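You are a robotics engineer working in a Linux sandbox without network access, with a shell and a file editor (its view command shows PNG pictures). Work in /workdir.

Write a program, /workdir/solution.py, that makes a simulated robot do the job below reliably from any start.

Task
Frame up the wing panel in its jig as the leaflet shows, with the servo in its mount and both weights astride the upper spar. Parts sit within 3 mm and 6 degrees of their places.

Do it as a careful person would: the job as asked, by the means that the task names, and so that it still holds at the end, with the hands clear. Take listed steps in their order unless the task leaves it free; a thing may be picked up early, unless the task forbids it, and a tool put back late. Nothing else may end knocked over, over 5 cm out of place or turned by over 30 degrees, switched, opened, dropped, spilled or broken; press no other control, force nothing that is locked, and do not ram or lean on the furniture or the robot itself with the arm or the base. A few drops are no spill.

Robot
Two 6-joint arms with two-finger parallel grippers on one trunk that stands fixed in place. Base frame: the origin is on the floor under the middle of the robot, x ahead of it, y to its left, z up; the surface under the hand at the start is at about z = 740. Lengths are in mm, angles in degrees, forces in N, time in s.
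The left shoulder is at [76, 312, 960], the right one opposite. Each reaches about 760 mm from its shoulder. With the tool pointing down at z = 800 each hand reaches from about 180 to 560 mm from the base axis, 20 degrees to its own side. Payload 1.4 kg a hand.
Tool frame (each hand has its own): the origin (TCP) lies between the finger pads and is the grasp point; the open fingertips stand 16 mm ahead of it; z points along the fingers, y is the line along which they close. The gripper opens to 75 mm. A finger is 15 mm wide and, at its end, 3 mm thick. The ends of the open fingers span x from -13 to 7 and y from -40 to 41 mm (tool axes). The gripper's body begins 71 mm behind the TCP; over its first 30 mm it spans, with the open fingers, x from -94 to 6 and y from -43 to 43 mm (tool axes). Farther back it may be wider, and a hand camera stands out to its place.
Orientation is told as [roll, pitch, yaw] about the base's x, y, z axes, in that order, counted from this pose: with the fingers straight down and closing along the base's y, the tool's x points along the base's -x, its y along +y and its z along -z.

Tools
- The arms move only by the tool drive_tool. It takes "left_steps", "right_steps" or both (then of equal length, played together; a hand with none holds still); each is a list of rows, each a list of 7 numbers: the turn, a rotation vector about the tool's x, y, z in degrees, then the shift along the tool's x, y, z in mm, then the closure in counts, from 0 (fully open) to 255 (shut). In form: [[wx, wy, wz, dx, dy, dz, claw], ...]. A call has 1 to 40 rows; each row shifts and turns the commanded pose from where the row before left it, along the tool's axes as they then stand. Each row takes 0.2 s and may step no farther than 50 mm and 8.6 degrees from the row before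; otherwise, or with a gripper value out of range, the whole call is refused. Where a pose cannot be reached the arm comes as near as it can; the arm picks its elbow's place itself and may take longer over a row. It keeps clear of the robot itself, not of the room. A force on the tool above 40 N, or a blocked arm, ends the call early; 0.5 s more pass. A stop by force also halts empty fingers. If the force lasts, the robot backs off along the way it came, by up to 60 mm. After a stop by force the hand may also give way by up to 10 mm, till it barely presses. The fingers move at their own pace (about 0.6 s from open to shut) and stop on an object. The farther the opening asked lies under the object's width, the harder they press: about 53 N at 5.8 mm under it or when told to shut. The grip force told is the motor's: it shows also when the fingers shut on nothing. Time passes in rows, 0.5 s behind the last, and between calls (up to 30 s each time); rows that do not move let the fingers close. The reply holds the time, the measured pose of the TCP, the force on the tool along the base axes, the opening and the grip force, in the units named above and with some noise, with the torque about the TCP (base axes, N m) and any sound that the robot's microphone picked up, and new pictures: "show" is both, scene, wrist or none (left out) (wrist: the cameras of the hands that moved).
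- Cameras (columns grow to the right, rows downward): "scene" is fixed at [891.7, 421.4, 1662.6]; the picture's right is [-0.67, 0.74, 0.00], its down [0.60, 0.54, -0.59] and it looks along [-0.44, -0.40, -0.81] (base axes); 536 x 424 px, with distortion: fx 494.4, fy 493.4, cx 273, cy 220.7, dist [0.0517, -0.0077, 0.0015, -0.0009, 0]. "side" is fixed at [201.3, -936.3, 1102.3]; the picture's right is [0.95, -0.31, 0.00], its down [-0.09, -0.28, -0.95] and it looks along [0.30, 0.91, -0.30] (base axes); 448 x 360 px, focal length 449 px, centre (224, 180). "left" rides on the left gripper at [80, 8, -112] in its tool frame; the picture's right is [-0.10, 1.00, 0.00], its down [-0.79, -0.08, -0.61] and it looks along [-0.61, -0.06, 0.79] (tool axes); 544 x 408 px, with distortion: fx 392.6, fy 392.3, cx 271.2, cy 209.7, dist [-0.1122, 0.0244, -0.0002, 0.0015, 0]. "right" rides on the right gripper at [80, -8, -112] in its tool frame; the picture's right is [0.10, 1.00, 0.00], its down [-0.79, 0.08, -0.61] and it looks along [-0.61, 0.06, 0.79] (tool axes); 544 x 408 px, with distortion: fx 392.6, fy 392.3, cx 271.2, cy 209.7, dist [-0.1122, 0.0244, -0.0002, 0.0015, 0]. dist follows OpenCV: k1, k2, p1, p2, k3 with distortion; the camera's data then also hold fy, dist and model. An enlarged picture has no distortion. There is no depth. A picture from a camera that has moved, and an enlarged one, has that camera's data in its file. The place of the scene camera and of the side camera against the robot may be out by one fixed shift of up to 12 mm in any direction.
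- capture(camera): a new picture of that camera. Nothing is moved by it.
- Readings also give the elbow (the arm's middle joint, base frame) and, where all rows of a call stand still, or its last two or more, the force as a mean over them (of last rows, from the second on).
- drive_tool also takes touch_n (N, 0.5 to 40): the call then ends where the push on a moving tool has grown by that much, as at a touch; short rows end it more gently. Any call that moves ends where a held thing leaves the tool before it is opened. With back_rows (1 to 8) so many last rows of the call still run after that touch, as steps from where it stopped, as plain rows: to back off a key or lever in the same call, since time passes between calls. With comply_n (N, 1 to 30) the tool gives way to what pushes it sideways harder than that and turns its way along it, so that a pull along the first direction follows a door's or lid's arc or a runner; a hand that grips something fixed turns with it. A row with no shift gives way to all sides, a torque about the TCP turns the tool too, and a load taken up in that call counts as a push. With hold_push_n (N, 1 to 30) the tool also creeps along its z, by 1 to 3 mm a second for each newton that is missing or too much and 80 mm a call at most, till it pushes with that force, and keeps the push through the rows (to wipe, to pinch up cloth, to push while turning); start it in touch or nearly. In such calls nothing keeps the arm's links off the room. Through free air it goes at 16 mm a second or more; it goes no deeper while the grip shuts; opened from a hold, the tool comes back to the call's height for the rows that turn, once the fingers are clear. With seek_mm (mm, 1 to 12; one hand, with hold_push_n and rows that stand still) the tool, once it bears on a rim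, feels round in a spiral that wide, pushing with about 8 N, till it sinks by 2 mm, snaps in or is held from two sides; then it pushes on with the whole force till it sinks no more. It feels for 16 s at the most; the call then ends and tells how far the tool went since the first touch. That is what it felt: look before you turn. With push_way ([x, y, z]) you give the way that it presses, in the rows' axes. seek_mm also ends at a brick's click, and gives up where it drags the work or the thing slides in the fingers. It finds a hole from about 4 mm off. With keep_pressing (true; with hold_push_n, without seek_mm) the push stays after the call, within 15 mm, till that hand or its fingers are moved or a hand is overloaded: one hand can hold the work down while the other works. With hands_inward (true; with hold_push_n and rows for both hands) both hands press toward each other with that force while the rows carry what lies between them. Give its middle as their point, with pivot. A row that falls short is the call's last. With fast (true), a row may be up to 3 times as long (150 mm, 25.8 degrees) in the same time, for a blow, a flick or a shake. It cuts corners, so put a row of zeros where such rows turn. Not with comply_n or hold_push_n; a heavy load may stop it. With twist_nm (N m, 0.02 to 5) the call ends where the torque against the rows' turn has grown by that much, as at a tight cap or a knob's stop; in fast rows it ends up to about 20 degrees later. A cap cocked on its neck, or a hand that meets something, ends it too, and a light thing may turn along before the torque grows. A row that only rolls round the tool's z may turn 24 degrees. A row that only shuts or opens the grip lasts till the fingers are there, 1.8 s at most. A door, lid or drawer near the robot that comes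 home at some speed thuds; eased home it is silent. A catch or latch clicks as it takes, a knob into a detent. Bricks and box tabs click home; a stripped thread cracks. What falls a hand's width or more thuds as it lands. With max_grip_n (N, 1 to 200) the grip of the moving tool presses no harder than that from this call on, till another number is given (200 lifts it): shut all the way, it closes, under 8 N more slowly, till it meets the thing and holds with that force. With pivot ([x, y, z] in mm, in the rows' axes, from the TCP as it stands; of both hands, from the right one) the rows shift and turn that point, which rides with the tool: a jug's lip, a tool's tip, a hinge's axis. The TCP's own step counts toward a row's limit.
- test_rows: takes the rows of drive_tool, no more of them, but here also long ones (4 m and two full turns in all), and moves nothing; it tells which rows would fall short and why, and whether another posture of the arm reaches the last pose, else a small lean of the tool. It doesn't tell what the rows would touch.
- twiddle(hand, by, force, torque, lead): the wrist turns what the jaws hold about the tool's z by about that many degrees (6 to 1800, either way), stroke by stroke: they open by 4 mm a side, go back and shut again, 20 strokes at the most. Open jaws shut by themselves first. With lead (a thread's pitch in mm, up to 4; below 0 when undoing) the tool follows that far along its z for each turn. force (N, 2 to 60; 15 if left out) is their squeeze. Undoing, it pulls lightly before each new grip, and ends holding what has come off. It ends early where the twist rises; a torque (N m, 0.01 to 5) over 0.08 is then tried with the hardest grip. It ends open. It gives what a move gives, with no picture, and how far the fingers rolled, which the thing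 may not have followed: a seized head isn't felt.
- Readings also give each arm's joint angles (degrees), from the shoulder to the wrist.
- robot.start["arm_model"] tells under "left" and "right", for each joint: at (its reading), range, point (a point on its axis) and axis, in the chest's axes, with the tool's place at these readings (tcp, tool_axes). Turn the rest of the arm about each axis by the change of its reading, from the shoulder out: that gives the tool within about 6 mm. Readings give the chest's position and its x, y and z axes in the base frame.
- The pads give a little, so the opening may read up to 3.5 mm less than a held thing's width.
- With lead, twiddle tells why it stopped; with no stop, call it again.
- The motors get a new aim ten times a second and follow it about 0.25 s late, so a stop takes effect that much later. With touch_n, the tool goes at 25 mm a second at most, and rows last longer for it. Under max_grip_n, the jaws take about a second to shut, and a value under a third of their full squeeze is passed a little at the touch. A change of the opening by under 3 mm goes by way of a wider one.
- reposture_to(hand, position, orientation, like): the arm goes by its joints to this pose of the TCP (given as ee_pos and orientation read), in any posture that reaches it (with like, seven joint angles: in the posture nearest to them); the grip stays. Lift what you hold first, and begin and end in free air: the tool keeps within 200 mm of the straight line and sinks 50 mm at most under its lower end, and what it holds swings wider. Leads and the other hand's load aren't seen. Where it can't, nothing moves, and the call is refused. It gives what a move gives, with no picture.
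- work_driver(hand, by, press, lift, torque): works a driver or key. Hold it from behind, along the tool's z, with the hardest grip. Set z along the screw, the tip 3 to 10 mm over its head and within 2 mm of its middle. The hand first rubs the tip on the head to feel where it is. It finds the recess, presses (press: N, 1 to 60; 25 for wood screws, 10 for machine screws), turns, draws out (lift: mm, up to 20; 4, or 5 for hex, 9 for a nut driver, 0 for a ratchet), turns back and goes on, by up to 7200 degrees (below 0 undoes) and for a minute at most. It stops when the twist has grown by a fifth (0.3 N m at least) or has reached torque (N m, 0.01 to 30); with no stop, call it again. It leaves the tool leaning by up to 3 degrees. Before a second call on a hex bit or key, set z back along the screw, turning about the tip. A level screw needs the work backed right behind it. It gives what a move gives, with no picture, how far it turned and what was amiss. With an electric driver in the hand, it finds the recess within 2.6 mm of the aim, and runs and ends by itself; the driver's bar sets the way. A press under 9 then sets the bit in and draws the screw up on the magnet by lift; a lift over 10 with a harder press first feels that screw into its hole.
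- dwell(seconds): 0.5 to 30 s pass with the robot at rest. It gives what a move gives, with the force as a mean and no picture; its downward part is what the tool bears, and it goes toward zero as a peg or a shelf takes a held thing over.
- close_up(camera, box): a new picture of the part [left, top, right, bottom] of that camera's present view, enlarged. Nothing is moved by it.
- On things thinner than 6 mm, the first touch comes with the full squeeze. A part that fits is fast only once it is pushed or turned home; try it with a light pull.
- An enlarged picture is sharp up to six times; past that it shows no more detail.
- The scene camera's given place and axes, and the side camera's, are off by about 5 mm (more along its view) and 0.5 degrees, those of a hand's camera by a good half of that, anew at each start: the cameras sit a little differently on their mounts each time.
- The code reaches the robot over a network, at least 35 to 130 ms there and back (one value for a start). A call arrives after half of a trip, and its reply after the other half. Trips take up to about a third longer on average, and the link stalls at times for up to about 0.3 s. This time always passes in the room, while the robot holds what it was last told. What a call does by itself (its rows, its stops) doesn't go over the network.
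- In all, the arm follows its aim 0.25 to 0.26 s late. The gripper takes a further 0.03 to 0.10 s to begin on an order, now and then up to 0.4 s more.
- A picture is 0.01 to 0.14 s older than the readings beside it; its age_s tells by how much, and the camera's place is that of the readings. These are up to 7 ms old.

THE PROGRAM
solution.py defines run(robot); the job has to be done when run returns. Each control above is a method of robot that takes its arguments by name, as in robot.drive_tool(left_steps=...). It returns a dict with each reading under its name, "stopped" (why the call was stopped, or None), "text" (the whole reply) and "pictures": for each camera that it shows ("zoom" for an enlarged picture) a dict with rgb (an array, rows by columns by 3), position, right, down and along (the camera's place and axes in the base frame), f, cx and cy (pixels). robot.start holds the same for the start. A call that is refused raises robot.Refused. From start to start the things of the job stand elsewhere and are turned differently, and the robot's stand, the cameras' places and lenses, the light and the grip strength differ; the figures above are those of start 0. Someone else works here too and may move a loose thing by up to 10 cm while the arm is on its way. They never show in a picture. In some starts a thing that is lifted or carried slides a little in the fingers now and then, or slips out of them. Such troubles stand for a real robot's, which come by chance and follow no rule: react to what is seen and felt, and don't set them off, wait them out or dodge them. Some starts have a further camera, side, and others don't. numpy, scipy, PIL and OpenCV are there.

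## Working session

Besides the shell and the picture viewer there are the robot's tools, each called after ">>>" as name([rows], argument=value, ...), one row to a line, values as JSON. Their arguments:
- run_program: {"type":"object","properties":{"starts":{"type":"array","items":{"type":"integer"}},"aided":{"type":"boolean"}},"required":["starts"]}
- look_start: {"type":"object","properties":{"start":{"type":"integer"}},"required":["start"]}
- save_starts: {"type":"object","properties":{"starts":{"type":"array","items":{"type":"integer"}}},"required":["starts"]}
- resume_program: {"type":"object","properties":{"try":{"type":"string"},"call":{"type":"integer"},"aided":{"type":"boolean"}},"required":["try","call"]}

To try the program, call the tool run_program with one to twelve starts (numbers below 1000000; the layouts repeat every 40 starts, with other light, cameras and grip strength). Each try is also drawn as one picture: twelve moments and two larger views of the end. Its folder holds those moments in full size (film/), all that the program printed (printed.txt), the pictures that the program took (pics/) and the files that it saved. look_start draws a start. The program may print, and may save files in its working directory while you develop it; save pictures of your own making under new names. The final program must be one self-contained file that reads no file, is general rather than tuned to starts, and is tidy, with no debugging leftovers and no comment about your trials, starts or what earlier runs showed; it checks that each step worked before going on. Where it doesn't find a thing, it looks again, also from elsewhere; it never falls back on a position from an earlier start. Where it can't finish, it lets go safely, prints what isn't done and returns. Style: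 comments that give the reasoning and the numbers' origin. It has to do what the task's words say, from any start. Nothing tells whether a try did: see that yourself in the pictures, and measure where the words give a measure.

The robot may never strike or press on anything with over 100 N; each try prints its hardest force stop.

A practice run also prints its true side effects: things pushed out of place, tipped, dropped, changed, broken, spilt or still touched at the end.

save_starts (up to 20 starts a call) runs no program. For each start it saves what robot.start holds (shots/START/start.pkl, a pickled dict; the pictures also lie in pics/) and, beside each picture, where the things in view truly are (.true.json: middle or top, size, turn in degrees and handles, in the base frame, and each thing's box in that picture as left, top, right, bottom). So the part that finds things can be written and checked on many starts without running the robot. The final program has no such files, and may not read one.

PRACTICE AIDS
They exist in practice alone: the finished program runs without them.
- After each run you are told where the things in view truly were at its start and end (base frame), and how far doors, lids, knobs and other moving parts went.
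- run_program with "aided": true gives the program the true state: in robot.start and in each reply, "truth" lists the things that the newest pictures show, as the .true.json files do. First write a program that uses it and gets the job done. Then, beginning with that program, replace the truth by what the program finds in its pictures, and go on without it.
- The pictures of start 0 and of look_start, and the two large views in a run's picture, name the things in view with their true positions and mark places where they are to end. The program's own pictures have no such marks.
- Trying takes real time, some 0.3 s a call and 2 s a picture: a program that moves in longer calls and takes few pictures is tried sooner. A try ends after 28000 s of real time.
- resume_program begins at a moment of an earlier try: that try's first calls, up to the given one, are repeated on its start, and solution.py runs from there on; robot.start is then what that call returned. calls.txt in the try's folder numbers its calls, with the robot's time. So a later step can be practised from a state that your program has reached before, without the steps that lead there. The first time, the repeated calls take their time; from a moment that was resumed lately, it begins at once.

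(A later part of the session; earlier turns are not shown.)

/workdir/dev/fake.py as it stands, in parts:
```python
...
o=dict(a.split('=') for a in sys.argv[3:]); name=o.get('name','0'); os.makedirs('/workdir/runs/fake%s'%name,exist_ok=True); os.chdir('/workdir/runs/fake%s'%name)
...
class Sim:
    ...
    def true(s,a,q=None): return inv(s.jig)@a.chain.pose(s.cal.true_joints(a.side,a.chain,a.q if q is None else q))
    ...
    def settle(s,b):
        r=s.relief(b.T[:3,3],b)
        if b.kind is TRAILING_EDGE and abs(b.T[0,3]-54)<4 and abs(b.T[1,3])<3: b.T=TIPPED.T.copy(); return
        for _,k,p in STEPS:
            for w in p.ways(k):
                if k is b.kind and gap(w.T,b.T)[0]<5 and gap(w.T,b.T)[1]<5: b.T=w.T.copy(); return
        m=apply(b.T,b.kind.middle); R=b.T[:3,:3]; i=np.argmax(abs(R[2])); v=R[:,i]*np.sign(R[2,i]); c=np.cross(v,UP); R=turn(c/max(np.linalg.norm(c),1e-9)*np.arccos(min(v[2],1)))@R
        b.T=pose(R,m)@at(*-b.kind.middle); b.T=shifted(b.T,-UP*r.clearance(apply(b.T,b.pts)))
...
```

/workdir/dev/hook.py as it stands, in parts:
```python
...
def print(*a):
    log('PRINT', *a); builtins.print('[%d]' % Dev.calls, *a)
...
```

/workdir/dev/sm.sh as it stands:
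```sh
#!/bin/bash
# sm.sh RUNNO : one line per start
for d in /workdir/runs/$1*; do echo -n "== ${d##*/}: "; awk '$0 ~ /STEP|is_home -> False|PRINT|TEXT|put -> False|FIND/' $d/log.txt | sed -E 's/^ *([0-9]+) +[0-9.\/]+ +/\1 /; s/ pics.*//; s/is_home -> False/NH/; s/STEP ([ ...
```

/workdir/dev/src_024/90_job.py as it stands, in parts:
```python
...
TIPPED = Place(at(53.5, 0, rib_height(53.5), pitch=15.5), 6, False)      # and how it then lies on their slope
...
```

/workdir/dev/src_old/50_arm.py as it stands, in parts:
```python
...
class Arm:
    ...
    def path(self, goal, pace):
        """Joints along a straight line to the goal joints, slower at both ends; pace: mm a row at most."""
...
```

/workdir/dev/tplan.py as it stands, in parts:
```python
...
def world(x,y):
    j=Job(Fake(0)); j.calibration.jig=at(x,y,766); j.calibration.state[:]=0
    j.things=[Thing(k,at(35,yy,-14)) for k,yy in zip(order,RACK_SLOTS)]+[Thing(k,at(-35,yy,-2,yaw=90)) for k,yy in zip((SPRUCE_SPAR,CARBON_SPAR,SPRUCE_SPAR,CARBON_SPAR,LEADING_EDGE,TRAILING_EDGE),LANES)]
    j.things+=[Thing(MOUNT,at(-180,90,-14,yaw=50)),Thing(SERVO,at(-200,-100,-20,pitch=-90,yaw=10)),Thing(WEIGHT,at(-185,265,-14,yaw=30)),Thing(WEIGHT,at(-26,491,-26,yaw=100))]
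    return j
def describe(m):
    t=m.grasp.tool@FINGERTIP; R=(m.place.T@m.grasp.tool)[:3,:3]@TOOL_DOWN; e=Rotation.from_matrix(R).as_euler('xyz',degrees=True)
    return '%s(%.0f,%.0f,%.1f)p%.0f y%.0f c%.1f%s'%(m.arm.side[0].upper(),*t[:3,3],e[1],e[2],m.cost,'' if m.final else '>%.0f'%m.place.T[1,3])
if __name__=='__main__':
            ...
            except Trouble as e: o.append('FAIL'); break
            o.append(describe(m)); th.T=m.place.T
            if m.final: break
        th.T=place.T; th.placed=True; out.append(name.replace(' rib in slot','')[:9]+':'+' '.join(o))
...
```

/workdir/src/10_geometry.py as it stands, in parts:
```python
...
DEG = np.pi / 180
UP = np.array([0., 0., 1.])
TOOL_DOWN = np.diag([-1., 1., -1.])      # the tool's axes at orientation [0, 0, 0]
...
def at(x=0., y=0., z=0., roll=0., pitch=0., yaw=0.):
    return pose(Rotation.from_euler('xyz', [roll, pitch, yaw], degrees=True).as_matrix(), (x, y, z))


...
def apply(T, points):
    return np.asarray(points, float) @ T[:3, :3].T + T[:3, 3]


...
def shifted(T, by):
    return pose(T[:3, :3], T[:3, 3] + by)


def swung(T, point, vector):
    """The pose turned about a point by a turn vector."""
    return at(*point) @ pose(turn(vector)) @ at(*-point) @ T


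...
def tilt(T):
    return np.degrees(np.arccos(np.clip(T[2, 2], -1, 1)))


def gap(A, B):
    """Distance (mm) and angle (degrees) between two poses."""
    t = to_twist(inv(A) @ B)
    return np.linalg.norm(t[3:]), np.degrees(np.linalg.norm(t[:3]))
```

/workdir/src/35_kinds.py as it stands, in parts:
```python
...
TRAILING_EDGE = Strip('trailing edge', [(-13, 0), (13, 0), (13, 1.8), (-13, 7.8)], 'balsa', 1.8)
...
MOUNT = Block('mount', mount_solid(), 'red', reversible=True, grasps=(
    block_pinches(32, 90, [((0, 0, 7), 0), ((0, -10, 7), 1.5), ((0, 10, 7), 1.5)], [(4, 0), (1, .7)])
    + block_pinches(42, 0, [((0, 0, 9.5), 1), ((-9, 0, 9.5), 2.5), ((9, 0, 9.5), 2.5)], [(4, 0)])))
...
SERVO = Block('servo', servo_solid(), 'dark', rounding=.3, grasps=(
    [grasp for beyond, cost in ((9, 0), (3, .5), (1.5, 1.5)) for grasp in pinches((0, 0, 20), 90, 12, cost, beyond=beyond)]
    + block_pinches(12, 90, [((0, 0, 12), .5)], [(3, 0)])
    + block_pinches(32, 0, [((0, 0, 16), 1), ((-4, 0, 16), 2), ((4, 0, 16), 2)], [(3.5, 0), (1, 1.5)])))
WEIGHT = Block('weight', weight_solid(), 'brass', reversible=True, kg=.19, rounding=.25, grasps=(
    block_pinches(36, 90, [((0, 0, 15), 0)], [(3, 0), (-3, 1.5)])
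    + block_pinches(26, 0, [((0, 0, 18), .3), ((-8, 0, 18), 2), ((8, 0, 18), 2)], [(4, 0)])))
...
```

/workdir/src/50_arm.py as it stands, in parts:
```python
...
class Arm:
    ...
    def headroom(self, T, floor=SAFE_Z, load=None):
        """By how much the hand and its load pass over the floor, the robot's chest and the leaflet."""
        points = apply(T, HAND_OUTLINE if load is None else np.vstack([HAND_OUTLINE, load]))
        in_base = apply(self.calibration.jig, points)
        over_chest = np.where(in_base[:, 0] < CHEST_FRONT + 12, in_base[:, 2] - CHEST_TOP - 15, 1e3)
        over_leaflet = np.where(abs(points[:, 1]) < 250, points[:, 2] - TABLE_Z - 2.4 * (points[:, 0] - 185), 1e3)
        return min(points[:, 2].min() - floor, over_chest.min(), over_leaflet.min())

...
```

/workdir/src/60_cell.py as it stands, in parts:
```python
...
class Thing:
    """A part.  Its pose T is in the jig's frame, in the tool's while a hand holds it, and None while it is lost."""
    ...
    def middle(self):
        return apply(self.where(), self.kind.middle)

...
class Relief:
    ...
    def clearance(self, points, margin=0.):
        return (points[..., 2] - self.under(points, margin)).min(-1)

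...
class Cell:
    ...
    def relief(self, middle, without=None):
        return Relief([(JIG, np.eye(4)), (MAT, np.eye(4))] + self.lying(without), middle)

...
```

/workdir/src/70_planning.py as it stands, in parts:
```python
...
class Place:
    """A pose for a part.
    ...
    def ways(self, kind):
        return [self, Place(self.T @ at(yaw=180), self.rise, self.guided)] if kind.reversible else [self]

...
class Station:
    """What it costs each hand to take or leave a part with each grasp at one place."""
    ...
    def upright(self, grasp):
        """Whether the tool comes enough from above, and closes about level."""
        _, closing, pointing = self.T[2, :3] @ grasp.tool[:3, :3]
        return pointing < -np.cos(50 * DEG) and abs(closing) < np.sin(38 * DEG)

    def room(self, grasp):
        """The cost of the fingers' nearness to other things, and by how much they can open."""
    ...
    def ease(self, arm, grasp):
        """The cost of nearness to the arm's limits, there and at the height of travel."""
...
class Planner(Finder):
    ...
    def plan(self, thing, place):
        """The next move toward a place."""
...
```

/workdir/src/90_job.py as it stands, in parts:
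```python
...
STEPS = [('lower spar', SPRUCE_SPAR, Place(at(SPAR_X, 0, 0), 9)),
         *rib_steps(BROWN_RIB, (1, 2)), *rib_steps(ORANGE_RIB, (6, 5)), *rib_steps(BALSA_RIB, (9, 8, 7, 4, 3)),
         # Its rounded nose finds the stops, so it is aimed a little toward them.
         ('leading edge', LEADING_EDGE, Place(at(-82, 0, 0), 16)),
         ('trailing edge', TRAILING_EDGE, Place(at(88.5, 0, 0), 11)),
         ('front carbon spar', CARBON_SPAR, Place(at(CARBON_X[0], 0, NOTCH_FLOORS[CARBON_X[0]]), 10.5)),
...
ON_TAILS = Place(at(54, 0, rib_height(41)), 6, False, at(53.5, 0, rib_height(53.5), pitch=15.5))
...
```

```bash
cd /workdir; cat dev/hook.py dev/ov.py dev/crop.py
```

```text
# ---------------- development hook (not in the final program) ----------------
import pickle, base64, os, traceback, zlib, time as _time, builtins
np.set_printoptions(precision=1, suppress=True, linewidth=200)
KINDS = {k.name: k for k in KIT}
class Dev:
    calls = 0; t = 0.; truth = {}; log = None; job = None; last = None; pics = 0; replies = []
def log(*a):
    if Dev.log is not None:
        Dev.log.write('%4d %6.1f/%.0f ' % (Dev.calls, Dev.t, _time.time() - Dev.t0) + ' '.join(str(x) for x in a) + '\n'); Dev.log.flush()
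def print(*a):
    log('PRINT', *a); builtins.print('[%d]' % Dev.calls, *a)
def fmt(T):
    if T is None: return 'None'
    return '(%.1f %.1f %.1f|%.1f %.1f %.1f)' % (*T[:3, 3], *Rotation.from_matrix(T[:3, :3]).as_euler('xyz', degrees=True))
def ftool(T): return fmt(T @ pose(TOOL_DOWN))
class Proxy:
    def __init__(s, r): s._r = r; s.start = r.start; s.Refused = r.Refused
    def __getattr__(s, name):
        f = getattr(s._r, name)
        def call(**k):
            Dev.calls += 1
            r = f(**k); Dev.t = r.get('t', Dev.t); Dev.last = r
            if 'truth' in r and r.get('pictures'): Dev.truth = r['truth']
            if r.get('pictures'): Dev.pics += 1
            Dev.replies.append((Dev.calls, name, k, {a: b for a, b in r.items() if a not in ('pictures',)}))
            if r.get('stopped'): log('STOPPED', r['stopped'])
            extra = [l for l in r.get('text', '').split('\n') if any(w in l.lower() for w in ('sound', 'heard', 'thud', 'click', 'slid', 'short'))]
            if extra: log('TEXT', extra)
            return r
        return call
def dump(job):
    d = dict(cal=dict(job.calibration.__dict__), calls=Dev.calls, job={k: v for k, v in job.__dict__.items() if k not in ('calibration', 'arms', 'left', 'right', 'things', 'robot')})
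    idx = lambda t: None if t is None else [i for i, o in enumerate(job.things) if o is t][0]
    d['arms'] = [dict({k: v for k, v in a.__dict__.items() if k not in ('robot', 'calibration', 'chain', 'load', 'lens', 'cell', 'move')}, move=a.move and (a.move.grasp.tool, a.move.grasp.width), chain=dict(a.chain.__dict__), load=idx(a.load),
                      lens=dict(a.lens, rgb=a.lens['rgb'].shape)) for a in job.arms]
    d['things'] = [dict({k: v for k, v in t.__dict__.items() if isinstance(v, (np.ndarray, int, float, bool, type(None), str))}, kind=t.kind.name, holder=t.holder and t.holder.side) for t in job.things]
    return pickle.dumps(d)
def restore(blob, robot):
    d = pickle.loads(blob); job = object.__new__(_Job); job.__dict__.update(d['job']); job.robot = robot
    job.calibration = Calibration.__new__(Calibration); job.calibration.__dict__.update(d['cal'])
    job.arms = []
    for a in d['arms']:
        arm = Arm.__new__(Arm); arm.__dict__.update(a); arm.robot, arm.calibration = robot, job.calibration
        arm.chain = Chain.__new__(Chain); arm.chain.__dict__.update(a['chain']); arm.lens = dict(a['lens'], rgb=np.zeros(a['lens']['rgb'], np.uint8)); job.arms.append(arm)
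        if arm.__dict__.get('move'): arm.move = Move(); arm.move.grasp = Grasp(*a['move'], 0)
    job.left, job.right = job.arms; job.things = []
    for t in d['things']:
        th = Thing(KINDS[t['kind']]); th.__dict__.update(t); th.kind = KINDS[t['kind']]; th.holder = t['holder'] and getattr(job, t['holder']); job.things.append(th)
    for arm in job.arms: arm.load = None if arm.load is None else job.things[arm.load]
    Dev.calls = d['calls']
    return job
def save_overlay(view, sightings, tag):
    if Dev.log is None: return
    im = cv2.resize(view.rgb.astype(np.uint8), None, fx=1.5, fy=1.5, interpolation=cv2.INTER_CUBIC)[..., ::-1].copy()
    for s in sightings:
        if hasattr(s, 'edges'):
            for p, f in zip(view.project(s.edges.points), s.found):
                cv2.circle(im, tuple(np.round(((p + .5) * 1.5 - .5) * 8).astype(int)), 7, (0, 255, 0) if f else (0, 0, 255), -1, cv2.LINE_AA, 3)
    cv2.putText(im, '%d %s' % (Dev.calls, tag), (5, 22), 0, .7, (0, 255, 255), 2)
    Dev.files['%04d_%s.jpg' % (Dev.calls, tag.replace(' ', '_'))] = cv2.imencode('.jpg', im, [1, 85])[1].tobytes()
def truth_of(thing):
    """True middle minus estimated middle, in the jig frame."""
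    things = Dev.truth.get('things', []) if isinstance(Dev.truth, dict) else Dev.truth
    if not things or thing.T is None or Dev.true_jig is None: return ''
    word = thing.kind.name.split()[0]
    c = [t for t in things if word in t['name'] and 'centre' in t]
    if not c: return ''
    m = thing.middle(); t = min(c, key=lambda t: np.linalg.norm(np.array(t['centre']) - Dev.true_jig - m))
    return 'TRUE %s yaw %s tilt %s off %s' % (np.array(t['centre']) - Dev.true_jig, t['yaw'], t['tilt'], np.array(t['centre']) - Dev.true_jig - m)
def wrap(cls, name, after, before=None):
    f = getattr(cls, name)
    def g(self, *a, **k):
        if before: before(self, *a, **k)
        r = f(self, *a, **k)
        if after: after(r, self, *a, **k)
        return r
    setattr(cls, name, g)
_likelier, _track = likelier, track
def likelier(a, b):
    Dev.sighting = _likelier(a, b); Dev.alt = '[%.0f|%.0f]' % (a.merit(), b.merit()); return Dev.sighting
Dev.tracks = []
def track(*a, **k):
    s = Dev.sighting = _track(*a, **k); Dev.alt = ''; Dev.tracks = Dev.tracks[-60:] + [s]; return s
def _shot(r, self, arm, *a, **k):
    Dev.tracks = []; Dev.before = self.T.copy()
    if Dev.job is not None and Dev.log is not None:
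        p = Dev.last['pictures']['zoom']
        Dev.files['%04d.snap' % Dev.calls] = pickle.dumps(dict(job=dump(Dev.job), side=arm.side, truth=Dev.truth, picture=dict(p, rgb=cv2.imencode('.png', p['rgb'])[1].tobytes())))
wrap(Shot, '__init__', _shot)
def _jig(r, self, shot):
    s = max(Dev.tracks, key=Sighting.merit) if Dev.tracks else Sighting(None, None)
    d = to_twist(inv(Dev.before) @ shot.T); tip = apply(inv(shot.arm.camera_mount()), (0, 0, 16))
    log('  look', shot.arm.side[0], 'jig', r, '%.2f %d' % (s.share, s.count), 'tipshift', apply(shot.T, tip) - apply(Dev.before, tip), 'tool', ftool(shot.arm.tool()))
    Dev.jig_sighting = s
    if not r: save_overlay(shot.view, [s], 'nojig')
wrap(Cell, 'learn_from_jig', _jig)
wrap(Cell, 'learn_from_fingers', lambda r, self, arm: log('  fingers', arm.side, r, '%.2f %d' % (Dev.tracks[-1].share, Dev.tracks[-1].count), self.calibration.part(arm.side, Calibration.MOUNT) / [DEG, DEG, DEG, 1, 1, 1]))
def _loc(r, self, shot, thing, *a, **k):
    s = Dev.sighting; log('  locate', shot.arm.side[0], thing.kind.name, r, '%.2f %d' % (s.share, s.count), Dev.alt, fmt(thing.T), truth_of(thing)); save_overlay(shot.view, [s, Dev.jig_sighting], 'loc')
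wrap(Cell, 'locate', _loc); wrap(Cell, 'locate_at', _loc)
def _load(r, self, shot, th, *a):
    s = Dev.sighting; t = to_twist(inv(FINGERTIP) @ th.T @ inv(Dev.held) @ FINGERTIP) / [DEG, DEG, DEG, 1, 1, 1]
    log('  load', 'own' if shot.arm is th.holder else 'side', r, '%.2f %d' % (s.share, s.count), Dev.alt, fmt(th.where()), 'slid', t[[0, 2, 4]] if shot.arm is th.holder else t[[1, 3, 5]], truth_of(th)); save_overlay(shot.view, [s, Dev.jig_sighting], 'load')
wrap(Cell, 'sight_load', _load, lambda self, shot, th, *a: setattr(Dev, 'held', th.T))
def _ident(r, self, shot, thing, near):
    s = max(Dev.tracks[1:] or Dev.tracks or [Sighting(None, None)], key=Sighting.merit)
    log('  identify', thing.kind.name, 'margin %.2f' % r[1], '%.2f %d' % (s.share, s.count), fmt(r[0]), truth_of(Thing(thing.kind, r[0]))); save_overlay(shot.view, [s], 'ident')
wrap(Finder, 'identify', _ident, lambda *a, **k: setattr(Dev, 'tracks', []))
wrap(Finder, 'survey', lambda r, self, *a, **k: log('  leads', [(l[0], l[1][:2].round().tolist(), round(l[2])) for l in self.leads]))
def _play(r, self, aims, claw=None, **k):
    log('  play', self.side[0], len(aims), 'tool', ftool(self.tool()), 'w %.1f' % self.opening, 'F', np.array(Dev.last[self.side + '_ft_force']), ('held ' + fmt(self.load.where())) if self.load else '', 'lead', np.round(self.aimed - self.q, 2).tolist(), np.round(self.leads, 2).tolist())
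wrap(Arm, 'play', _play)
def _plan(m, self, thing, place):
    t = m.grasp.tool @ FINGERTIP
    log(' PLAN', thing.kind.name, m.arm.side, 'tip', t[:3, 3], 'from', ftool(thing.T @ m.grasp.tool), 'to', ftool(m.place.T @ m.grasp.tool), 'cost %.1f' % m.cost, 'final', any(gap(m.place.T, w.T)[0] < .1 for w in place.ways(thing.kind)), 'open', m.opening, m.parting)
wrap(Planner, 'plan', _plan)
for _n in 'pick put line_up nudge is_home let_go check push_out recover find'.split():
    if hasattr(Job, _n): wrap(Job, _n, (lambda n: lambda r, *a, **k: isinstance(r, (bool, np.bool_)) and log(' ', n, '->', r))(_n), (lambda n: lambda *a, **k: log(' ' + n.upper()))(_n))
def _stock(r, self):
    for t in self.things: log('  stock', t.kind.name, fmt(t.T), truth_of(t))
wrap(Finder, 'take_stock', _stock)
class Halt(BaseException): pass
def _before_install(self, *a, **k):
    n = sum(t.placed for t in self.things)
    Dev.files['step%02d.state' % n] = dump(self)
    log('STEP', n, STEPS[n][0] if n < len(STEPS) else '', 'pics', Dev.pics)
    if n >= STOP_AT: raise Halt
wrap(Job, 'install', None, _before_install)
_run, _Job = run, Job
def run(robot):
    global Job
    Dev.log = open('log.txt', 'w'); Dev.files = {}; Dev.true_jig = None; Dev.replies = []; Dev.calls = Dev.pics = 0; Dev.job = None
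    robot = Proxy(robot); t0 = Dev.t0 = _time.time()
    Dev.truth = robot.start.get('truth', [])
    things = Dev.truth.get('things', []) if isinstance(Dev.truth, dict) else Dev.truth
    if RESUME:
        blob, Dev.true_jig = pickle.loads(zlib.decompress(base64.b64decode(RESUME)))
    else:
        ribs = [t['centre'] for t in things if 'rib' in t['name']]
        if len(ribs) == 9: Dev.true_jig = np.array([ribs[0][0] - 35, min(r[1] for r in ribs) - 201, 766])
    Dev.files['true_jig'] = Dev.true_jig
    def make(robot):
        Dev.job = restore(blob, robot) if RESUME else _Job(robot)
        if RESUME:
            Dev.job.find_jig = Dev.job.take_stock = lambda: None
            n = sum(t.placed for t in Dev.job.things); install = Dev.job.install; count = [0]
            def skip(*a, **k):
                count[0] += 1
                if count[0] > n:
                    del Dev.job.install, Dev.job.find_jig, Dev.job.take_stock
                    return install(*a, **k)
            Dev.job.install = skip
        return Dev.job
    class JobMaker:
        def __new__(cls, robot=None): return make(robot) if robot is not None else object.__new__(_Job)
    Job = JobMaker
    try:
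        _run(robot)
    except Halt:
        print('halted')
    except Exception:
        log(traceback.format_exc()); print('CRASH', traceback.format_exc()[-200:])
    finally:
        Job = _Job
        builtins.print('calls %d pics %d t %.0f real %.0f' % (Dev.calls, Dev.pics, Dev.t, _time.time() - t0))
        Dev.files['replies'] = Dev.replies
        pickle.dump(Dev.files, open('files.pkl', 'wb'))
"""ov.py RUN call [call...]  -> pics/m.png with the overlays (or raw pictures) of these calls"""
import sys, pickle, cv2, numpy as np, glob
d='/workdir/runs/'+sys.argv[1]; F=pickle.load(open(d+'/files.pkl','rb')); ims=[]
for c in sys.argv[2:]:
    raw=c.endswith('r'); c=int(c.rstrip('r'))
    k=[] if raw else [k for k in F if k.startswith('%04d_'%c)]
    if k: ims.append(cv2.imdecode(np.frombuffer(F[k[-1]],np.uint8),1))
    else:
        im=cv2.imdecode(np.frombuffer(pickle.loads(F['%04d.snap'%c])['picture']['rgb'],np.uint8),1)[...,::-1]
        im=cv2.resize(im,None,fx=1.5,fy=1.5,interpolation=cv2.INTER_CUBIC); cv2.putText(im,str(c),(5,22),0,.7,(0,255,255),2); ims.append(im)
cols=1 if len(ims)==1 else 2 if len(ims)<=4 else 3
if len(ims)>4: ims=[cv2.resize(i,None,fx=2/3,fy=2/3,interpolation=cv2.INTER_AREA) for i in ims]
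h=max(i.shape[0] for i in ims);w=max(i.shape[1] for i in ims)
W=np.zeros((h*((len(ims)+cols-1)//cols),w*cols,3),np.uint8)
for k,i in enumerate(ims): W[h*(k//cols):h*(k//cols)+i.shape[0],w*(k%cols):w*(k%cols)+i.shape[1]]=i
cv2.imwrite('/workdir/pics/m.png',W)
"""crop.py RUN x0 y0 x1 y1 scale call... (coordinates in the 1.5x overlay)"""
import sys, pickle, cv2, numpy as np
F=pickle.load(open('/workdir/runs/'+sys.argv[1]+'/files.pkl','rb')); x0,y0,x1,y1=map(int,sys.argv[2:6]); sc=float(sys.argv[6]); ims=[]
for c in sys.argv[7:]:
    raw=c.endswith('r'); c=int(c.rstrip('r'))
    k=[] if raw else [k for k in F if k.startswith('%04d_'%c)]
    if k: im=cv2.imdecode(np.frombuffer(F[k[-1]],np.uint8),1)
    else:
        im=cv2.imdecode(np.frombuffer(pickle.loads(F['%04d.snap'%c])['picture']['rgb'],np.uint8),1)[...,::-1]
        im=cv2.resize(im,None,fx=1.5,fy=1.5,interpolation=cv2.INTER_CUBIC)
    im=cv2.resize(im[y0:y1,x0:x1],None,fx=sc,fy=sc,interpolation=cv2.INTER_CUBIC); cv2.putText(im,str(c),(5,22),0,.7,(0,255,255),2); ims.append(im)
cv2.imwrite('/workdir/pics/m.png',np.hstack(ims))
```

```bash
cd /workdir; python3 - <<'E'
s=open('dev/fake.py').read()
s=s.replace("b.T=TIPPED.T.copy()","b.T=ON_TAILS.tipped.copy()")
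open('dev/fake.py','w').write(s)
s=open('dev/tplan.py').read()
s=s.replace("'' if m.final else '>%.0f'%m.place.T[1,3])","'' if m.final else '>%.0f,%.0f'%(m.place.T[0,3],m.place.T[1,3])+('T' if m.place.tipped is not None else ''))")
s=s.replace("""            o.append(describe(m)); th.T=m.place.T
""","""            m.final=any(gap(m.place.T,w.T)[0]<.1 for w in (ON_TAILS if kind is TRAILING_EDGE else place).ways(kind)); o.append(describe(m)); th.T=m.place.T if m.place.tipped is None else m.place.tipped
""")
open('dev/tplan.py','w').write(s)
E
cat dev/dv.py; (time python3 dev/tplan.py "[(467,-60),(517,-10),(417,-110)]") 2>&1 | cut -c1-1500 &
(time python3 dev/fake.py 467 -110 name=0 seed=1; dev/sm.sh fake0) 2>&1 | tail -8; wait
```

```text
import numpy as np, cv2, pickle, glob, json, time, os, sys
np.set_printoptions(precision=2,suppress=True,linewidth=170)
for f in sorted(glob.glob('/workdir/src/*.py')): exec(compile(open(f).read(),f,'exec'),globals())
def overlay(view,edges_list,scale=2):
    im=cv2.resize(view.rgb.astype(np.uint8),None,fx=scale,fy=scale,interpolation=cv2.INTER_CUBIC)[...,::-1].copy()
    for s in edges_list:
        if not hasattr(s,'edges'): continue
        e=s.edges; P=view.project(e.points)
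        for p,f in zip(P,s.found):
            cv2.circle(im,tuple(np.round(((p+.5)*scale-.5)*8).astype(int)),8,(0,255,0) if f else (0,0,255),-1,cv2.LINE_AA,3)
    return im
def sheet(ims,cols,out='/workdir/pics/m.png',scale=1):
    if scale!=1: ims=[cv2.resize(i,None,fx=scale,fy=scale,interpolation=cv2.INTER_AREA) for i in ims]
    h=max(i.shape[0] for i in ims);w=max(i.shape[1] for i in ims)
    W=np.zeros((h*((len(ims)+cols-1)//cols),w*cols,3),np.uint8)
    for k,i in enumerate(ims): W[h*(k//cols):h*(k//cols)+i.shape[0],w*(k%cols):w*(k%cols)+i.shape[1]]=i
    cv2.imwrite(out,W)
class Fake:
    def __init__(s,n): s.start=pickle.load(open(f'/workdir/shots/{n}/start.pkl','rb'))
(467, -60) 14 s lower spa:R(0,19,3.0)p0 y90 c1.9 | brown 1:L(-28,0,20.0)p-15 y0 c7.6 | brown 2:L(-28,0,14.0)p-15 y0 c0.9 | orange 6:L(-28,0,14.0)p-30 y0 c1.6 | orange 5:L(-28,0,14.0)p-30 y0 c1.4 | balsa 9:L(-28,0,14.0)p-15 y0 c1.0>0,76 R(-28,0,20.0)p-15 y0 c7.8 | balsa 8:L(-28,0,17.0)p-45 y0 c4.1 | balsa 7:L(-28,0,17.0)p-45 y0 c2.5 | balsa 4:L(-28,0,14.0)p-15 y0 c1.1 | balsa 3:L(-28,0,14.0)p-15 y0 c1.0 | leading e:R(0,-57,1.5)p0 y-90 c11.4 | trailing :R(0,-19,-2.0)p0 y-90 c2.5 | front car:R(0,19,-2.0)p-15 y90 c0.9 | rear carb:R(0,19,-2.0)p-15 y90 c1.2 | upper spa:R(0,19,-2.0)p-15 y90 c0.9 | servo mou:R(0,0,6.0)p-15 y90 c4.2 | servo:L(1,0,16.9)p-15 y-90 c5.2>-150,-2 R(2,0,13.5)p28 y135 c4.0>-153,-57T R(0,0,18.5)p0 y-90 c4.0 | weight by:L(-0,-1,12.1)p-15 y-90 c1.0 | weight by:L(-0,-2,12.9)p-45 y-90 c2.7
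(517, -10) 50 s lower spa:R(0,19,3.0)p-15 y90 c3.9 | brown 1:L(-28,0,20.0)p-15 y0 c7.8 | brown 2:L(-28,0,14.0)p-15 y0 c1.1 | orange 6:L(-28,0,14.0)p-30 y0 c1.6 | orange 5:L(-28,0,14.0)p-30 y0 c1.4 | balsa 9:L(-28,0,17.0)p-45 y0 c2.3>0,-76 R(-28,0,20.0)p-15 y0 c7.8 | balsa 8:L(-28,0,17.0)p-45 y0 c2.6 | balsa 7:L(-28,0,17.0)p-45 y0 c2.3 | balsa 4:L(-28,0,14.0)p-30 y0 c1.3 | balsa 3:L(-28,0,14.0)p-15 y0 c1.2 | leading e:R(0,19,-2.0)p-15 y90 c1.2>-14,-114 R(0,-19,1.5)p0 y90 c9.8 | trailing :R(0,-19,-2.0)p0 y-90 c3.7>-25,-38 R(0,-19,1.5)p-45 y90 c4.9 | front car:R(0,19,-2.0)p-15 y90 c1.2 | rear carb:R(0,57,3.0)p-30 y90 c3.9 | upper spa:R(0,19,-2.0)p-15 y90 c1.5 | servo mou:R(0,0,6.1)p-30 y90 c10.2 | servo:L(0,0,16.0)p0 y-90 c4.9>-150,-2 R(2,0,13.5)p45 y135 c3.9>-150,-105 R(0,0,18.6)p15 y-90 c6.0 | weight by:L(-0,-1,12.1)p-15 y-90 c1.1 | weight by:L(-0,-2,12.9)p-45 y-90 c3.1
(417, -110) 10 s lower spa:R(0,19,3.0)p0 y90 c1.7 | brown 1:L(-28,0,20.0)p-15 y0 c7.5 | brown 2:L(-28,0,14.0)p-15 y0 c0.8 | orange 6:R(-28,0,14.0)p-30 y0 c1.8 | orange 5:L(-28,0,14.0)p-30 y0 c1.4 | balsa 9:R(-28,0,23.0)p-30 y0 c9.2 | balsa 8:L(-28,0,14.0)p-15 y0 c0.9>0,76 R(-28,0,14.0)p-15 y0 c0.8 | balsa 7:L(-28,0,17.0)p-45 y0 c3.1 | balsa 4:L(-28,0,14.0)p-15 y0 c1.1 | balsa 3:L(-28,0,14.0)p-15 y0 c0.9 | leading e:R(0,-57,1.5)p0 y-90 c10.2 | trailing :R(0,-19,-2.0)p0 y-90 c1.9 | front car:R(0,19,-2.0)p-15 y90 c0.8 | rear carb:R(0,19,-2.0)p-15 y90 c0.9 | upper spa:R(0,19,-2.0)p-15 y90 c0.8 | servo mou:R(-1,0,5.6)p15 y0 c2.2>-150,-15 R(0,0,6.0)p-15 y90 c4.0 | servo:FAIL | weight by:L(-1,0,14.1)p15 y45 c1.4>-150,-15 R(0,0,12.0)p0 y90 c0.8 | weight by:L(-0,-2,12.9)p-45 y-90 c3.0

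real	1m14.830s
user	1m9.789s
sys	0m0.506s
[453] The panel is framed up.
calls 453 pics 212 t 952 real 75
in place: 19 of 19

real	1m15.911s
user	1m16.289s
sys	0m1.897s
== fake0: 21 S0;40 S1;56 TEXT SIM fingers hit;57 TEXT SIM fingers hit;58 S2;74 S3;93 S4;112 S5;129 TEXT SIM fingers hit;130 TEXT SIM fingers hit;131 S6;168 S7;205 S8;224 S9;240 S10;259 TEXT SIM fingers hit;260 TEXT SIM fingers hit;261 S11;287 S12;304 S13;323 S14;341 S15;341 FIND;355 FIND;357 FIND;359 FIND;382 S16;397 TEXT SIM fingers hit;399 S17;416 S18;453 The panel is framed up.;
```

```bash
cd /workdir; cat > dev/mc.py <<'E'
"""mc.py SEED N [side] : planner on random block poses"""
import sys; sys.path.insert(0,'/workdir/dev')
from tplan import *
cv2.setNumThreads(1)
def settle(j,th):
    k=th.kind; m=th.middle(); r=j.relief(m,th); T=th.T
    def low(T): return shifted(T,-UP*r.clearance(apply(T,k.surface),-.5))
    T=low(T)
    for it in range(40):
        m=apply(T,k.middle); c=[low(swung(T,m,np.array([np.cos(a),np.sin(a),0])*2*DEG)) for a in np.arange(8)*45*DEG]
        b=min(c,key=lambda P:apply(P,k.middle)[2])
        if apply(b,k.middle)[2]>m[2]-.02: break
        T=b
    th.T=T
rng=np.random.default_rng(int(sys.argv[1])); fails=0
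for n in range(int(sys.argv[2])):
    x,y=rng.choice([417,467,517]),rng.choice([-160,-110,-60,-10]); j=world(x,y); j.things=j.things[:15]
    i=rng.choice([15,16,17]) if len(sys.argv)<4 else 16
    for name,kind,place in STEPS[:i]:
        c=[t for t in j.things if t.kind is kind and not t.placed]
        if not c: j.things.append(Thing(kind)); c=j.things[-1:]
        c[0].T=place.T; c[0].placed=True
    name,kind,place=STEPS[i]
    px=rng.uniform(max(205-x,-222),-135) if rng.random()<.6 else rng.uniform(max(205-x,-215),max(215-x,-195)); py=rng.uniform(-200,430)
    rest=kind.RESTS[rng.integers(1,3)] if len(sys.argv)>3 else at()
    th=Thing(kind,at(px,py,20,yaw=rng.uniform(-180,180))@rest@at(*-kind.middle)); j.things.append(th); settle(j,th); T0=th.T; o=[]; t0=time.time(); ok=False
    for k in range(5):
        try: m=j.plan(th,place)
        except Trouble as e: o.append('FAIL'); break
        ok=m.final=any(gap(m.place.T,w.T)[0]<.1 for w in place.ways(kind)); o.append(describe(m)); th.T=m.place.T if m.place.tipped is None else m.place.tipped
        if ok: break
    if not ok or len(o)>2 or m.cost>12: print('ok ' if ok else 'BAD',(x,y),kind.name,'base x %.0f'%(px+x),'at(%.0f,%.0f,%.1f,%.0f,%.0f,%.0f)'%(*T0[:3,3],*Rotation.from_matrix(T0[:3,:3]).as_euler('xyz',degrees=True)),'tilt %.0f'%tilt(T0),' '.join(o),'%.0fs'%(time.time()-t0),flush=True)
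    fails+=not ok
print('fails',fails,'of',sys.argv[2])
E
(timeout 500 python3 dev/mc.py 1 120 > /tmp/mc1.txt 2>&1 &  timeout 500 python3 dev/mc.py 2 30 side > /tmp/mc2.txt 2>&1; wait); cat /tmp/mc1.txt /tmp/mc2.txt | sed 's/np.int64//g' | cut -c1-260
```

```text
BAD ((467), (-160)) weight base x 256 at(-205,305,-16.8,27,10,-109) tilt 29 FAIL 0s
BAD ((417), (-110)) weight base x 208 at(-202,50,-16.5,-0,31,-178) tilt 31 FAIL 0s
BAD ((417), (-60)) mount base x 213 at(-202,199,-15.1,15,-16,-45) tilt 22 FAIL 0s
BAD ((417), (-160)) weight base x 210 at(-200,286,-16.3,1,-32,9) tilt 32 FAIL 0s
BAD ((467), (-110)) mount base x 256 at(-208,423,-18.4,-27,-0,93) tilt 27 FAIL 0s
BAD ((417), (-160)) mount base x 210 at(-205,271,-16.4,9,-26,-22) tilt 27 FAIL 0s
BAD ((417), (-10)) servo base x 219 at(-198,225,-14.0,0,0,25) tilt 0 FAIL 1s
BAD ((467), (-160)) weight base x 254 at(-207,-129,-17.5,4,-25,-13) tilt 25 FAIL 0s
BAD ((417), (-60)) servo base x 216 at(-200,169,-14.1,2,4,-156) tilt 4 FAIL 1s
BAD ((417), (-110)) mount base x 206 at(-209,-157,-17.8,11,19,-149) tilt 22 FAIL 0s
BAD ((467), (-110)) weight base x 257 at(-203,-21,-15.8,-29,12,113) tilt 31 FAIL 0s
BAD ((417), (-10)) mount base x 208 at(-207,78,-17.4,9,-22,-24) tilt 24 FAIL 0s
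BAD ((467), (-110)) weight base x 257 at(-203,-138,-16.5,-1,-31,-7) tilt 31 FAIL 0s
BAD ((467), (-110)) mount base x 263 at(-202,425,-15.0,-16,-2,82) tilt 16 FAIL 1s
BAD ((417), (-160)) servo base x 208 at(-203,-134,-15.7,15,-18,-40) tilt 24 FAIL 0s
BAD ((467), (-160)) weight base x 256 at(-205,251,-16.5,-10,-24,22) tilt 26 FAIL 0s
BAD ((417), (-10)) servo base x 210 at(-202,28,-14.9,-7,-19,20) tilt 20 FAIL 0s
BAD ((467), (-160)) mount base x 262 at(-202,-119,-15.4,-4,-26,10) tilt 26 FAIL 0s
BAD ((467), (-110)) weight base x 257 at(-205,257,-16.7,2,-22,-6) tilt 22 FAIL 0s
ok  ((517), (-10)) mount base x 317 at(-200,323,-14.0,-1,2,142) tilt 2 L(-0,-0,6.1)p-30 y-90 c13.3 15s
BAD ((467), (-110)) mount base x 256 at(-208,178,-17.8,-5,-26,12) tilt 26 FAIL 0s
fails 20 of 120
<sys>:0: UserWarning: Gimbal lock detected. Setting third angle to zero since it is not possible to uniquely determine all angles.
ok  ((417), (-160)) servo base x 257 at(-147,64,-8.0,-168,90,0) tilt 90 R(-1,-0,16.9)p15 y-90 c4.4>-150,-28 L(-2,-0,13.5)p28 y45 c4.2>-147,-12T R(0,0,18.5)p0 y90 c2.2 1s
BAD ((467), (-10)) servo base x 261 at(-195,19,-2.8,-178,-51,-178) tilt 129 FAIL 1s
ok  ((417), (-60)) servo base x 245 at(-159,-61,-8.0,166,90,0) tilt 90 L(-1,0,17.8)p-30 y-90 c4.7>-150,-2 R(-2,-0,13.5)p28 y-45 c4.1>-147,-18T R(0,0,18.6)p15 y-90 c5.2 1s
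ok  ((417), (-60)) servo base x 274 at(-133,317,-8.0,-41,-90,0) tilt 90 L(0,0,16.0)p0 y-90 c4.2>-150,-28 L(2,0,13.5)p28 y45 c4.0>-147,-12T R(0,0,18.6)p-15 y90 c3.9 1s
BAD ((417), (-110)) servo base x 207 at(-204,-199,-10.0,-117,61,3) tilt 103 FAIL 1s
ok  ((467), (-10)) servo base x 299 at(-181,122,-8.0,167,-90,0) tilt 90 L(0,0,16.0)p0 y-90 c4.1>-150,-2 R(2,0,13.5)p28 y135 c3.9>-153,-102T R(0,0,18.6)p15 y-90 c6.6 2s
ok  ((467), (-160)) servo base x 330 at(-124,85,-8.0,162,90,0) tilt 90 R(-1,-0,16.9)p15 y-90 c4.6>-150,-28 R(-1,0,14.2)p-43 y90 c4.2>-150,-19T R(0,0,18.5)p0 y-90 c2.5 2s
ok  ((417), (-60)) servo base x 245 at(-164,-185,-8.0,127,90,0) tilt 90 R(-1,-0,16.9)p15 y90 c4.1>-150,-2 R(-2,-0,13.5)p28 y-45 c4.1>-147,-18T R(0,0,18.6)p15 y-90 c5.2 1s
ok  ((517), (-160)) servo base x 321 at(-184,179,-8.0,-147,90,0) tilt 90 R(-1,-0,15.1)p-15 y-0 c4.0>-137,-15 R(-2,-0,13.5)p45 y135 c4.2>-150,-15 R(0,0,18.5)p0 y90 c2.7 2s
BAD ((417), (-110)) servo base x 221 at(-198,168,-8.0,97,-90,0) tilt 90 FAIL 1s
BAD ((417), (-110)) servo base x 212 at(-211,93,-12.2,-70,-64,-174) tilt 81 FAIL 1s
ok  ((517), (-10)) servo base x 310 at(-199,422,-5.5,-142,-50,180) tilt 120 L(-1,0,16.5)p30 y-135 c6.2>-159,-24 L(1,0,14.2)p43 y-135 c5.0>-153,-18T R(0,0,18.6)p15 y-90 c5.3 2s
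ok  ((417), (-10)) servo base x 273 at(-139,165,-8.0,111,90,0) tilt 90 R(-2,-0,13.5)p28 y-45 c3.9>-147,-18T L(0,0,11.0)p0 y-90 c0.9>-150,-15 R(0,0,18.5)p0 y90 c2.5 2s
ok  ((517), (-160)) servo base x 307 at(-203,193,-8.7,130,-58,180) tilt 110 R(1,0,17.8)p30 y90 c4.3>-150,-2 R(2,0,13.5)p45 y135 c4.0>-150,-15 R(0,0,18.5)p0 y-90 c2.5 2s
BAD ((467), (-110)) servo base x 258 at(-200,51,-4.8,-162,-48,-175) tilt 130 FAIL 1s
fails 5 of 30
```

```bash
cd /workdir; python3 - <<'E'
import json,glob,numpy as np
for n in range(20):
    seen={}
    for f in glob.glob(f'shots/{n}/pics/*.true.json'):
        d=json.load(open(f)); d=d['things'] if isinstance(d,dict) else d
        for t in d: seen[t['name']]=t
    ribs=[t['centre'] for k,t in seen.items() if 'rib' in k]
    J=np.array([ribs[0][0]-35,min(r[1] for r in ribs)-201,766])
    m=[t for k,t in seen.items() if 'mount' in k]
    print(n,J[:2],[(np.array(t['centre'])-J,t['centre'][0],t['yaw'],t['tilt']) for t in m], [k for k in seen if not any(w in k for w in ('rib','spar','edge','mount'))] )
print(m)
E
```

```text
0 [467. -32.] [(array([-203., -207.,   -9.]), 264.0, 40.0, 32)] []
1 [467. -82.] [(array([-137.,  316.,   -9.]), 330.0, 68.0, 0)] []
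2 [ 467. -132.] [(array([-179.,   66.,   -9.]), 288.0, 142.0, 0)] []
3 [517. -82.] [(array([-191.,  -58.,   -9.]), 326.0, -122.0, 0)] []
4 [517. -82.] [(array([-205.,  -10.,  -10.]), 312.0, -112.0, 30)] []
5 [ 467. -132.] [(array([-199.,   76.,   -9.]), 268.0, -66.0, 0)] []
6 [ 467. -132.] [(array([-159., -192.,   -9.]), 308.0, -47.0, 0)] []
7 [517. -82.] [(array([-173., -180.,   -9.]), 344.0, 9.0, 0)] []
8 [417. -32.] [(array([-96., 290.,  -9.]), 321.0, -124.0, 0)] []
9 [467. -32.] [(array([-105.,  357.,   -9.]), 362.0, -121.0, 0)] []
10 [417. -82.] [(array([-206.,  273.,  -12.]), 211.0, 85.0, 34)] []
11 [467. -82.] [(array([-208.,  -19.,  -12.]), 259.0, -16.0, 27)] []
12 [ 467. -132.] [(array([-101.,  397.,   -9.]), 366.0, -5.0, 0)] []
13 [467.  18.] [(array([-208.,  185.,  -12.]), 259.0, -116.0, 25)] []
14 [517. -32.] [(array([-189.,  124.,   -9.]), 328.0, 142.0, 0)] []
15 [517. -82.] [(array([-158.,  -44.,   -9.]), 359.0, 108.0, 0)] []
16 [517.  18.] [(array([-177.,  -82.,   -9.]), 340.0, -105.0, 0)] []
17 [517. -82.] [(array([-216.,  -16.,  -14.]), 301.0, 105.0, 26)] []
18 [417. -32.] [(array([-164.,  -39.,   -9.]), 253.0, 145.0, 0)] []
19 [517.  18.] [(array([-154.,  137.,   -9.]), 363.0, 134.0, 0)] []
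[{'name': 'servo mount', 'centre': [363.0, 155.0, 757.0], 'size': [42.0, 32.0, 11.0], 'yaw': 134.0, 'tilt': 0, 'foot_top_z': [752.0, 763.0], 'box': [-16, 195, 23, 239]}]
```

```bash
cd /workdir; cat > dev/why.py <<'E'
import sys; sys.path.insert(0,'/workdir/dev')
from tplan import *
def why(x,y,kind,T):
    j=world(x,y); j.things=j.things[:15]; th=Thing(kind,T); j.things.append(th)
    s=Station(j.relief(T[:3,3],th),kind,Place(T,11,False))
    up=[g for g in kind.grasps if s.upright(g)]; room=[g for g in up if s.room(g)[0]<99]
    print(kind.name,(x,y),'upright',len(up),'room',len(room))
    for g in room[:14] if len(sys.argv)>1 else []:
        tool=T@g.tool; e=Rotation.from_matrix(tool[:3,:3]@TOOL_DOWN).as_euler('xyz',degrees=True)
        print('   w',g.width,e.round(),'head %.0f'%j.left.headroom(tool,-np.inf),[ '%.0f'%a.ease(tool) for a in j.arms],s.room(g))
    print('  head ok',sum(j.left.headroom(T@g.tool,-np.inf)>=0 for g in room),'ease ok',[sum(s.ease(a,g)<99 for g in room) for a in j.arms],'reach only',[sum(a.ease(T@g.tool)>1 for g in room) for a in j.arms])
why(467,-160,MOUNT,at(-202,-119,-15.4,-4,-26,10))
why(467,-110,MOUNT,at(-208,178,-17.8,-5,-26,12))
why(467,-110,WEIGHT,at(-203,-21,-15.8,-29,12,113))
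why(417,-110,MOUNT,at(-209,-157,-17.8,11,19,-149))
why(417,-10,SERVO,at(-198,225,-14.0,0,0,25))
E
python3 dev/why.py v; python3 - <<'E'
import pickle
s=pickle.load(open('/workdir/shots/0/start.pkl','rb')); print(s['arm_model']['right'])
E
```

```text
mount (467, -160) upright 114 room 92
   w 32 [-26.   4.  98.] head -125 ['-9', '0'] (0.0, 16)
   w 32 [ 26.  -4. -82.] head -123 ['-9', '-9'] (0.0, 16)
   w 32 [-26. -10. 105.] head -118 ['-9', '-9'] (0.0, 16)
   w 32 [-27.  17.  91.] head -139 ['-9', '9'] (0.0, 16)
   w 32 [ 27. -17. -89.] head -129 ['-9', '-9'] (0.0, 12)
   w 32 [ 26.  10. -75.] head -107 ['-9', '8'] (0.0, 16)
   w 32 [-28. -23. 112.] head -109 ['-9', '2'] (1.5, 12)
   w 32 [ 30. -30. -96.] head -128 ['16', '2'] (1.5, 8)
   w 32 [ 28.  23. -68.] head -99 ['-9', '20'] (0.0, 12)
   w 32 [-26.   4.  98.] head -122 ['-9', '-9'] (0.0, 16)
   w 32 [ 26.  -4. -82.] head -120 ['-9', '-9'] (0.0, 16)
   w 32 [-26. -10. 105.] head -115 ['-9', '-9'] (0.0, 16)
   w 32 [-27.  17.  91.] head -137 ['-9', '9'] (0.0, 16)
   w 32 [ 27. -17. -89.] head -126 ['-9', '-9'] (0.0, 16)
  head ok 10 ease ok [0, np.int64(3)] reach only [np.int64(6), np.int64(40)]
mount (467, -110) upright 114 room 89
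   w 32 [-26.   4. 100.] head -128 ['-9', '33'] (1.5, 8)
   w 32 [ 26.  -4. -80.] head -125 ['44', '-9'] (1.5, 8)
   w 32 [-26.  -9. 106.] head -124 ['-9', '43'] (1.5, 5)
   w 32 [-27.  18.  93.] head -143 ['-9', '21'] (1.5, 5)
   w 32 [ 27. -18. -87.] head -132 ['27', '-9'] (3.0, 4)
   w 32 [ 26.   9. -74.] head -123 ['42', '-9'] (1.5, 8)
   w 32 [-28. -22. 114.] head -119 ['-9', '46'] (7.0, 4)
   w 32 [ 31. -31. -95.] head -142 ['13', '-9'] (7.0, 4)
   w 32 [ 28.  22. -66.] head -112 ['31', '-9'] (7.0, 4)
   w 32 [-26.   4. 100.] head -125 ['-9', '33'] (0.0, 16)
   w 32 [ 26.  -4. -80.] head -123 ['44', '-9'] (0.0, 16)
   w 32 [-26.  -9. 106.] head -121 ['-9', '43'] (0.0, 16)
   w 32 [-27.  18.  93.] head -141 ['-9', '20'] (0.0, 16)
   w 32 [ 27. -18. -87.] head -129 ['27', '-9'] (0.0, 12)
  head ok 9 ease ok [np.int64(3), 0] reach only [np.int64(55), np.int64(48)]
weight (467, -110) upright 58 room 54
   w 36 [  14.   28. -150.] head -132 ['26', '-9'] (0.0, 16)
   w 36 [-14. -28.  30.] head -100 ['22', '24'] (0.0, 16)
   w 36 [  12.   14. -154.] head -106 ['29', '-9'] (0.0, 16)
   w 36 [  16.   43. -146.] head -164 ['19', '-9'] (0.0, 16)
   w 36 [-16. -43.  34.] head -140 ['13', '10'] (0.0, 16)
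   w 36 [-12. -14.  26.] head -63 ['29', '38'] (0.0, 16)
   w 26 [-29.  12. 113.] head -128 ['-9', '23'] (0.0, 16)
   w 26 [ 29. -12. -67.] head -121 ['20', '10'] (0.0, 16)
   w 26 [-28.  -1. 120.] head -116 ['-9', '13'] (0.0, 16)
   w 26 [-32.  25. 105.] head -151 ['-9', '36'] (0.0, 16)
   w 26 [ 32. -25. -75.] head -130 ['33', '-9'] (0.0, 16)
   w 26 [ 28.   1. -60.] head -116 ['-9', '7'] (0.0, 16)
   w 36 [  12.   -1. -157.] head -77 ['31', '-9'] (0.0, 16)
   w 36 [-12.   1.  23.] head -33 ['31', '47'] (0.0, 16)
  head ok 6 ease ok [np.int64(6), np.int64(4)] reach only [np.int64(30), np.int64(39)]
mount (417, -110) upright 108 room 91
   w 32 [ 19. -10. -63.] head -116 ['-9', '-9'] (0.0, 16)
   w 32 [-19.  10. 117.] head -141 ['-9', '-9'] (0.0, 16)
   w 32 [ 21. -24. -68.] head -125 ['-9', '-9'] (1.5, 12)
   w 32 [ 19.   4. -58.] head -116 ['-9', '5'] (0.0, 16)
   w 32 [-19.  -4. 122.] head -134 ['-9', '-9'] (0.0, 16)
   w 32 [-21.  24. 112.] head -150 ['-9', '3'] (1.5, 16)
   w 32 [ 25. -38. -75.] head -144 ['19', '-9'] (1.5, 8)
   w 32 [ 20.  18. -53.] head -125 ['-9', '17'] (1.5, 16)
   w 32 [-20. -18. 127.] head -128 ['-9', '-9'] (1.5, 16)
   w 32 [ 19. -10. -63.] head -113 ['-9', '-9'] (0.0, 16)
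   w 32 [-19.  10. 117.] head -138 ['-9', '-9'] (0.0, 16)
   w 32 [ 21. -24. -68.] head -140 ['-9', '-9'] (0.0, 16)
   w 32 [ 19.   4. -58.] head -113 ['-9', '5'] (0.0, 16)
   w 32 [-19.  -4. 122.] head -131 ['-9', '-9'] (0.0, 16)
  head ok 0 ease ok [0, 0] reach only [np.int64(17), np.int64(29)]
servo (417, -10) upright 140 room 134
   w 12 [  0.   0. 115.] head -73 ['-9', '-9'] (0.0, 16)
   w 12 [  0.   0. -65.] head -73 ['28', '-9'] (0.0, 16)
   w 12 [  0. -15. 115.] head -79 ['-9', '4'] (0.0, 16)
   w 12 [ -0.  15. 115.] head -88 ['-9', '-9'] (0.0, 16)
   w 12 [  0. -15. -65.] head -79 ['16', '-9'] (0.0, 16)
   w 12 [ -0.  15. -65.] head -77 ['40', '-9'] (0.0, 16)
   w 12 [  0.   0. 115.] head -67 ['-9', '-9'] (0.0, 16)
   w 12 [  0.   0. -65.] head -67 ['28', '-9'] (0.0, 16)
   w 12 [  0.   0. 115.] head -75 ['-9', '-9'] (0.0, 16)
   w 12 [  0.   0. -65.] head -75 ['28', '-9'] (0.0, 16)
   w 12 [  0. -30. 115.] head -78 ['-9', '20'] (0.0, 16)
   w 12 [  0.  30. 115.] head -115 ['-9', '-9'] (0.0, 16)
   w 12 [  0. -30. -65.] head -93 ['6', '-9'] (0.0, 16)
   w 12 [  0.  30. -65.] head -75 ['38', '-9'] (0.0, 16)
  head ok 16 ease ok [np.int64(10), 0] reach only [np.int64(88), np.int64(30)]
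{'at': [30.37, 14.32, 0.0, 90.04, 75.39, 89.61, 30.13], 'range': [[-148.0, 173.0], [-88.0, 118.0], [0.0, 0.0], [2.0, 175.0], [-88.0, 88.0], [2.0, 178.0], [-118.0, 118.0]], 'point': [[60.0, -300.0, -40.9], [77.2, -289.9, 0.0], [77.2, -289.9, 0.0], [133.6, -256.9, 255.8], [351.2, -129.3, 253.1], [385.6, -109.2, 179.3], [351.5, -128.9, 143.8]], 'axis': [[0.0, 0.0, 1.0], [-0.5055, 0.8628, 0.0], [0.0, 0.0, 0.0], [-0.5055, 0.8628, 0.0], [-0.5055, 0.8628, 0.0], [-0.8628, -0.5055, -0.0043], [0.0003, 0.008, -1.0]], 'slides': [False, False, False, False, False, False, False], 'tcp': [307.6, -128.1, 12.8], 'tool_axes': [[-1.0, -0.0041, -0.0003], [-0.0041, 1.0, 0.008], [0.0003, 0.008, -1.0]]}
```

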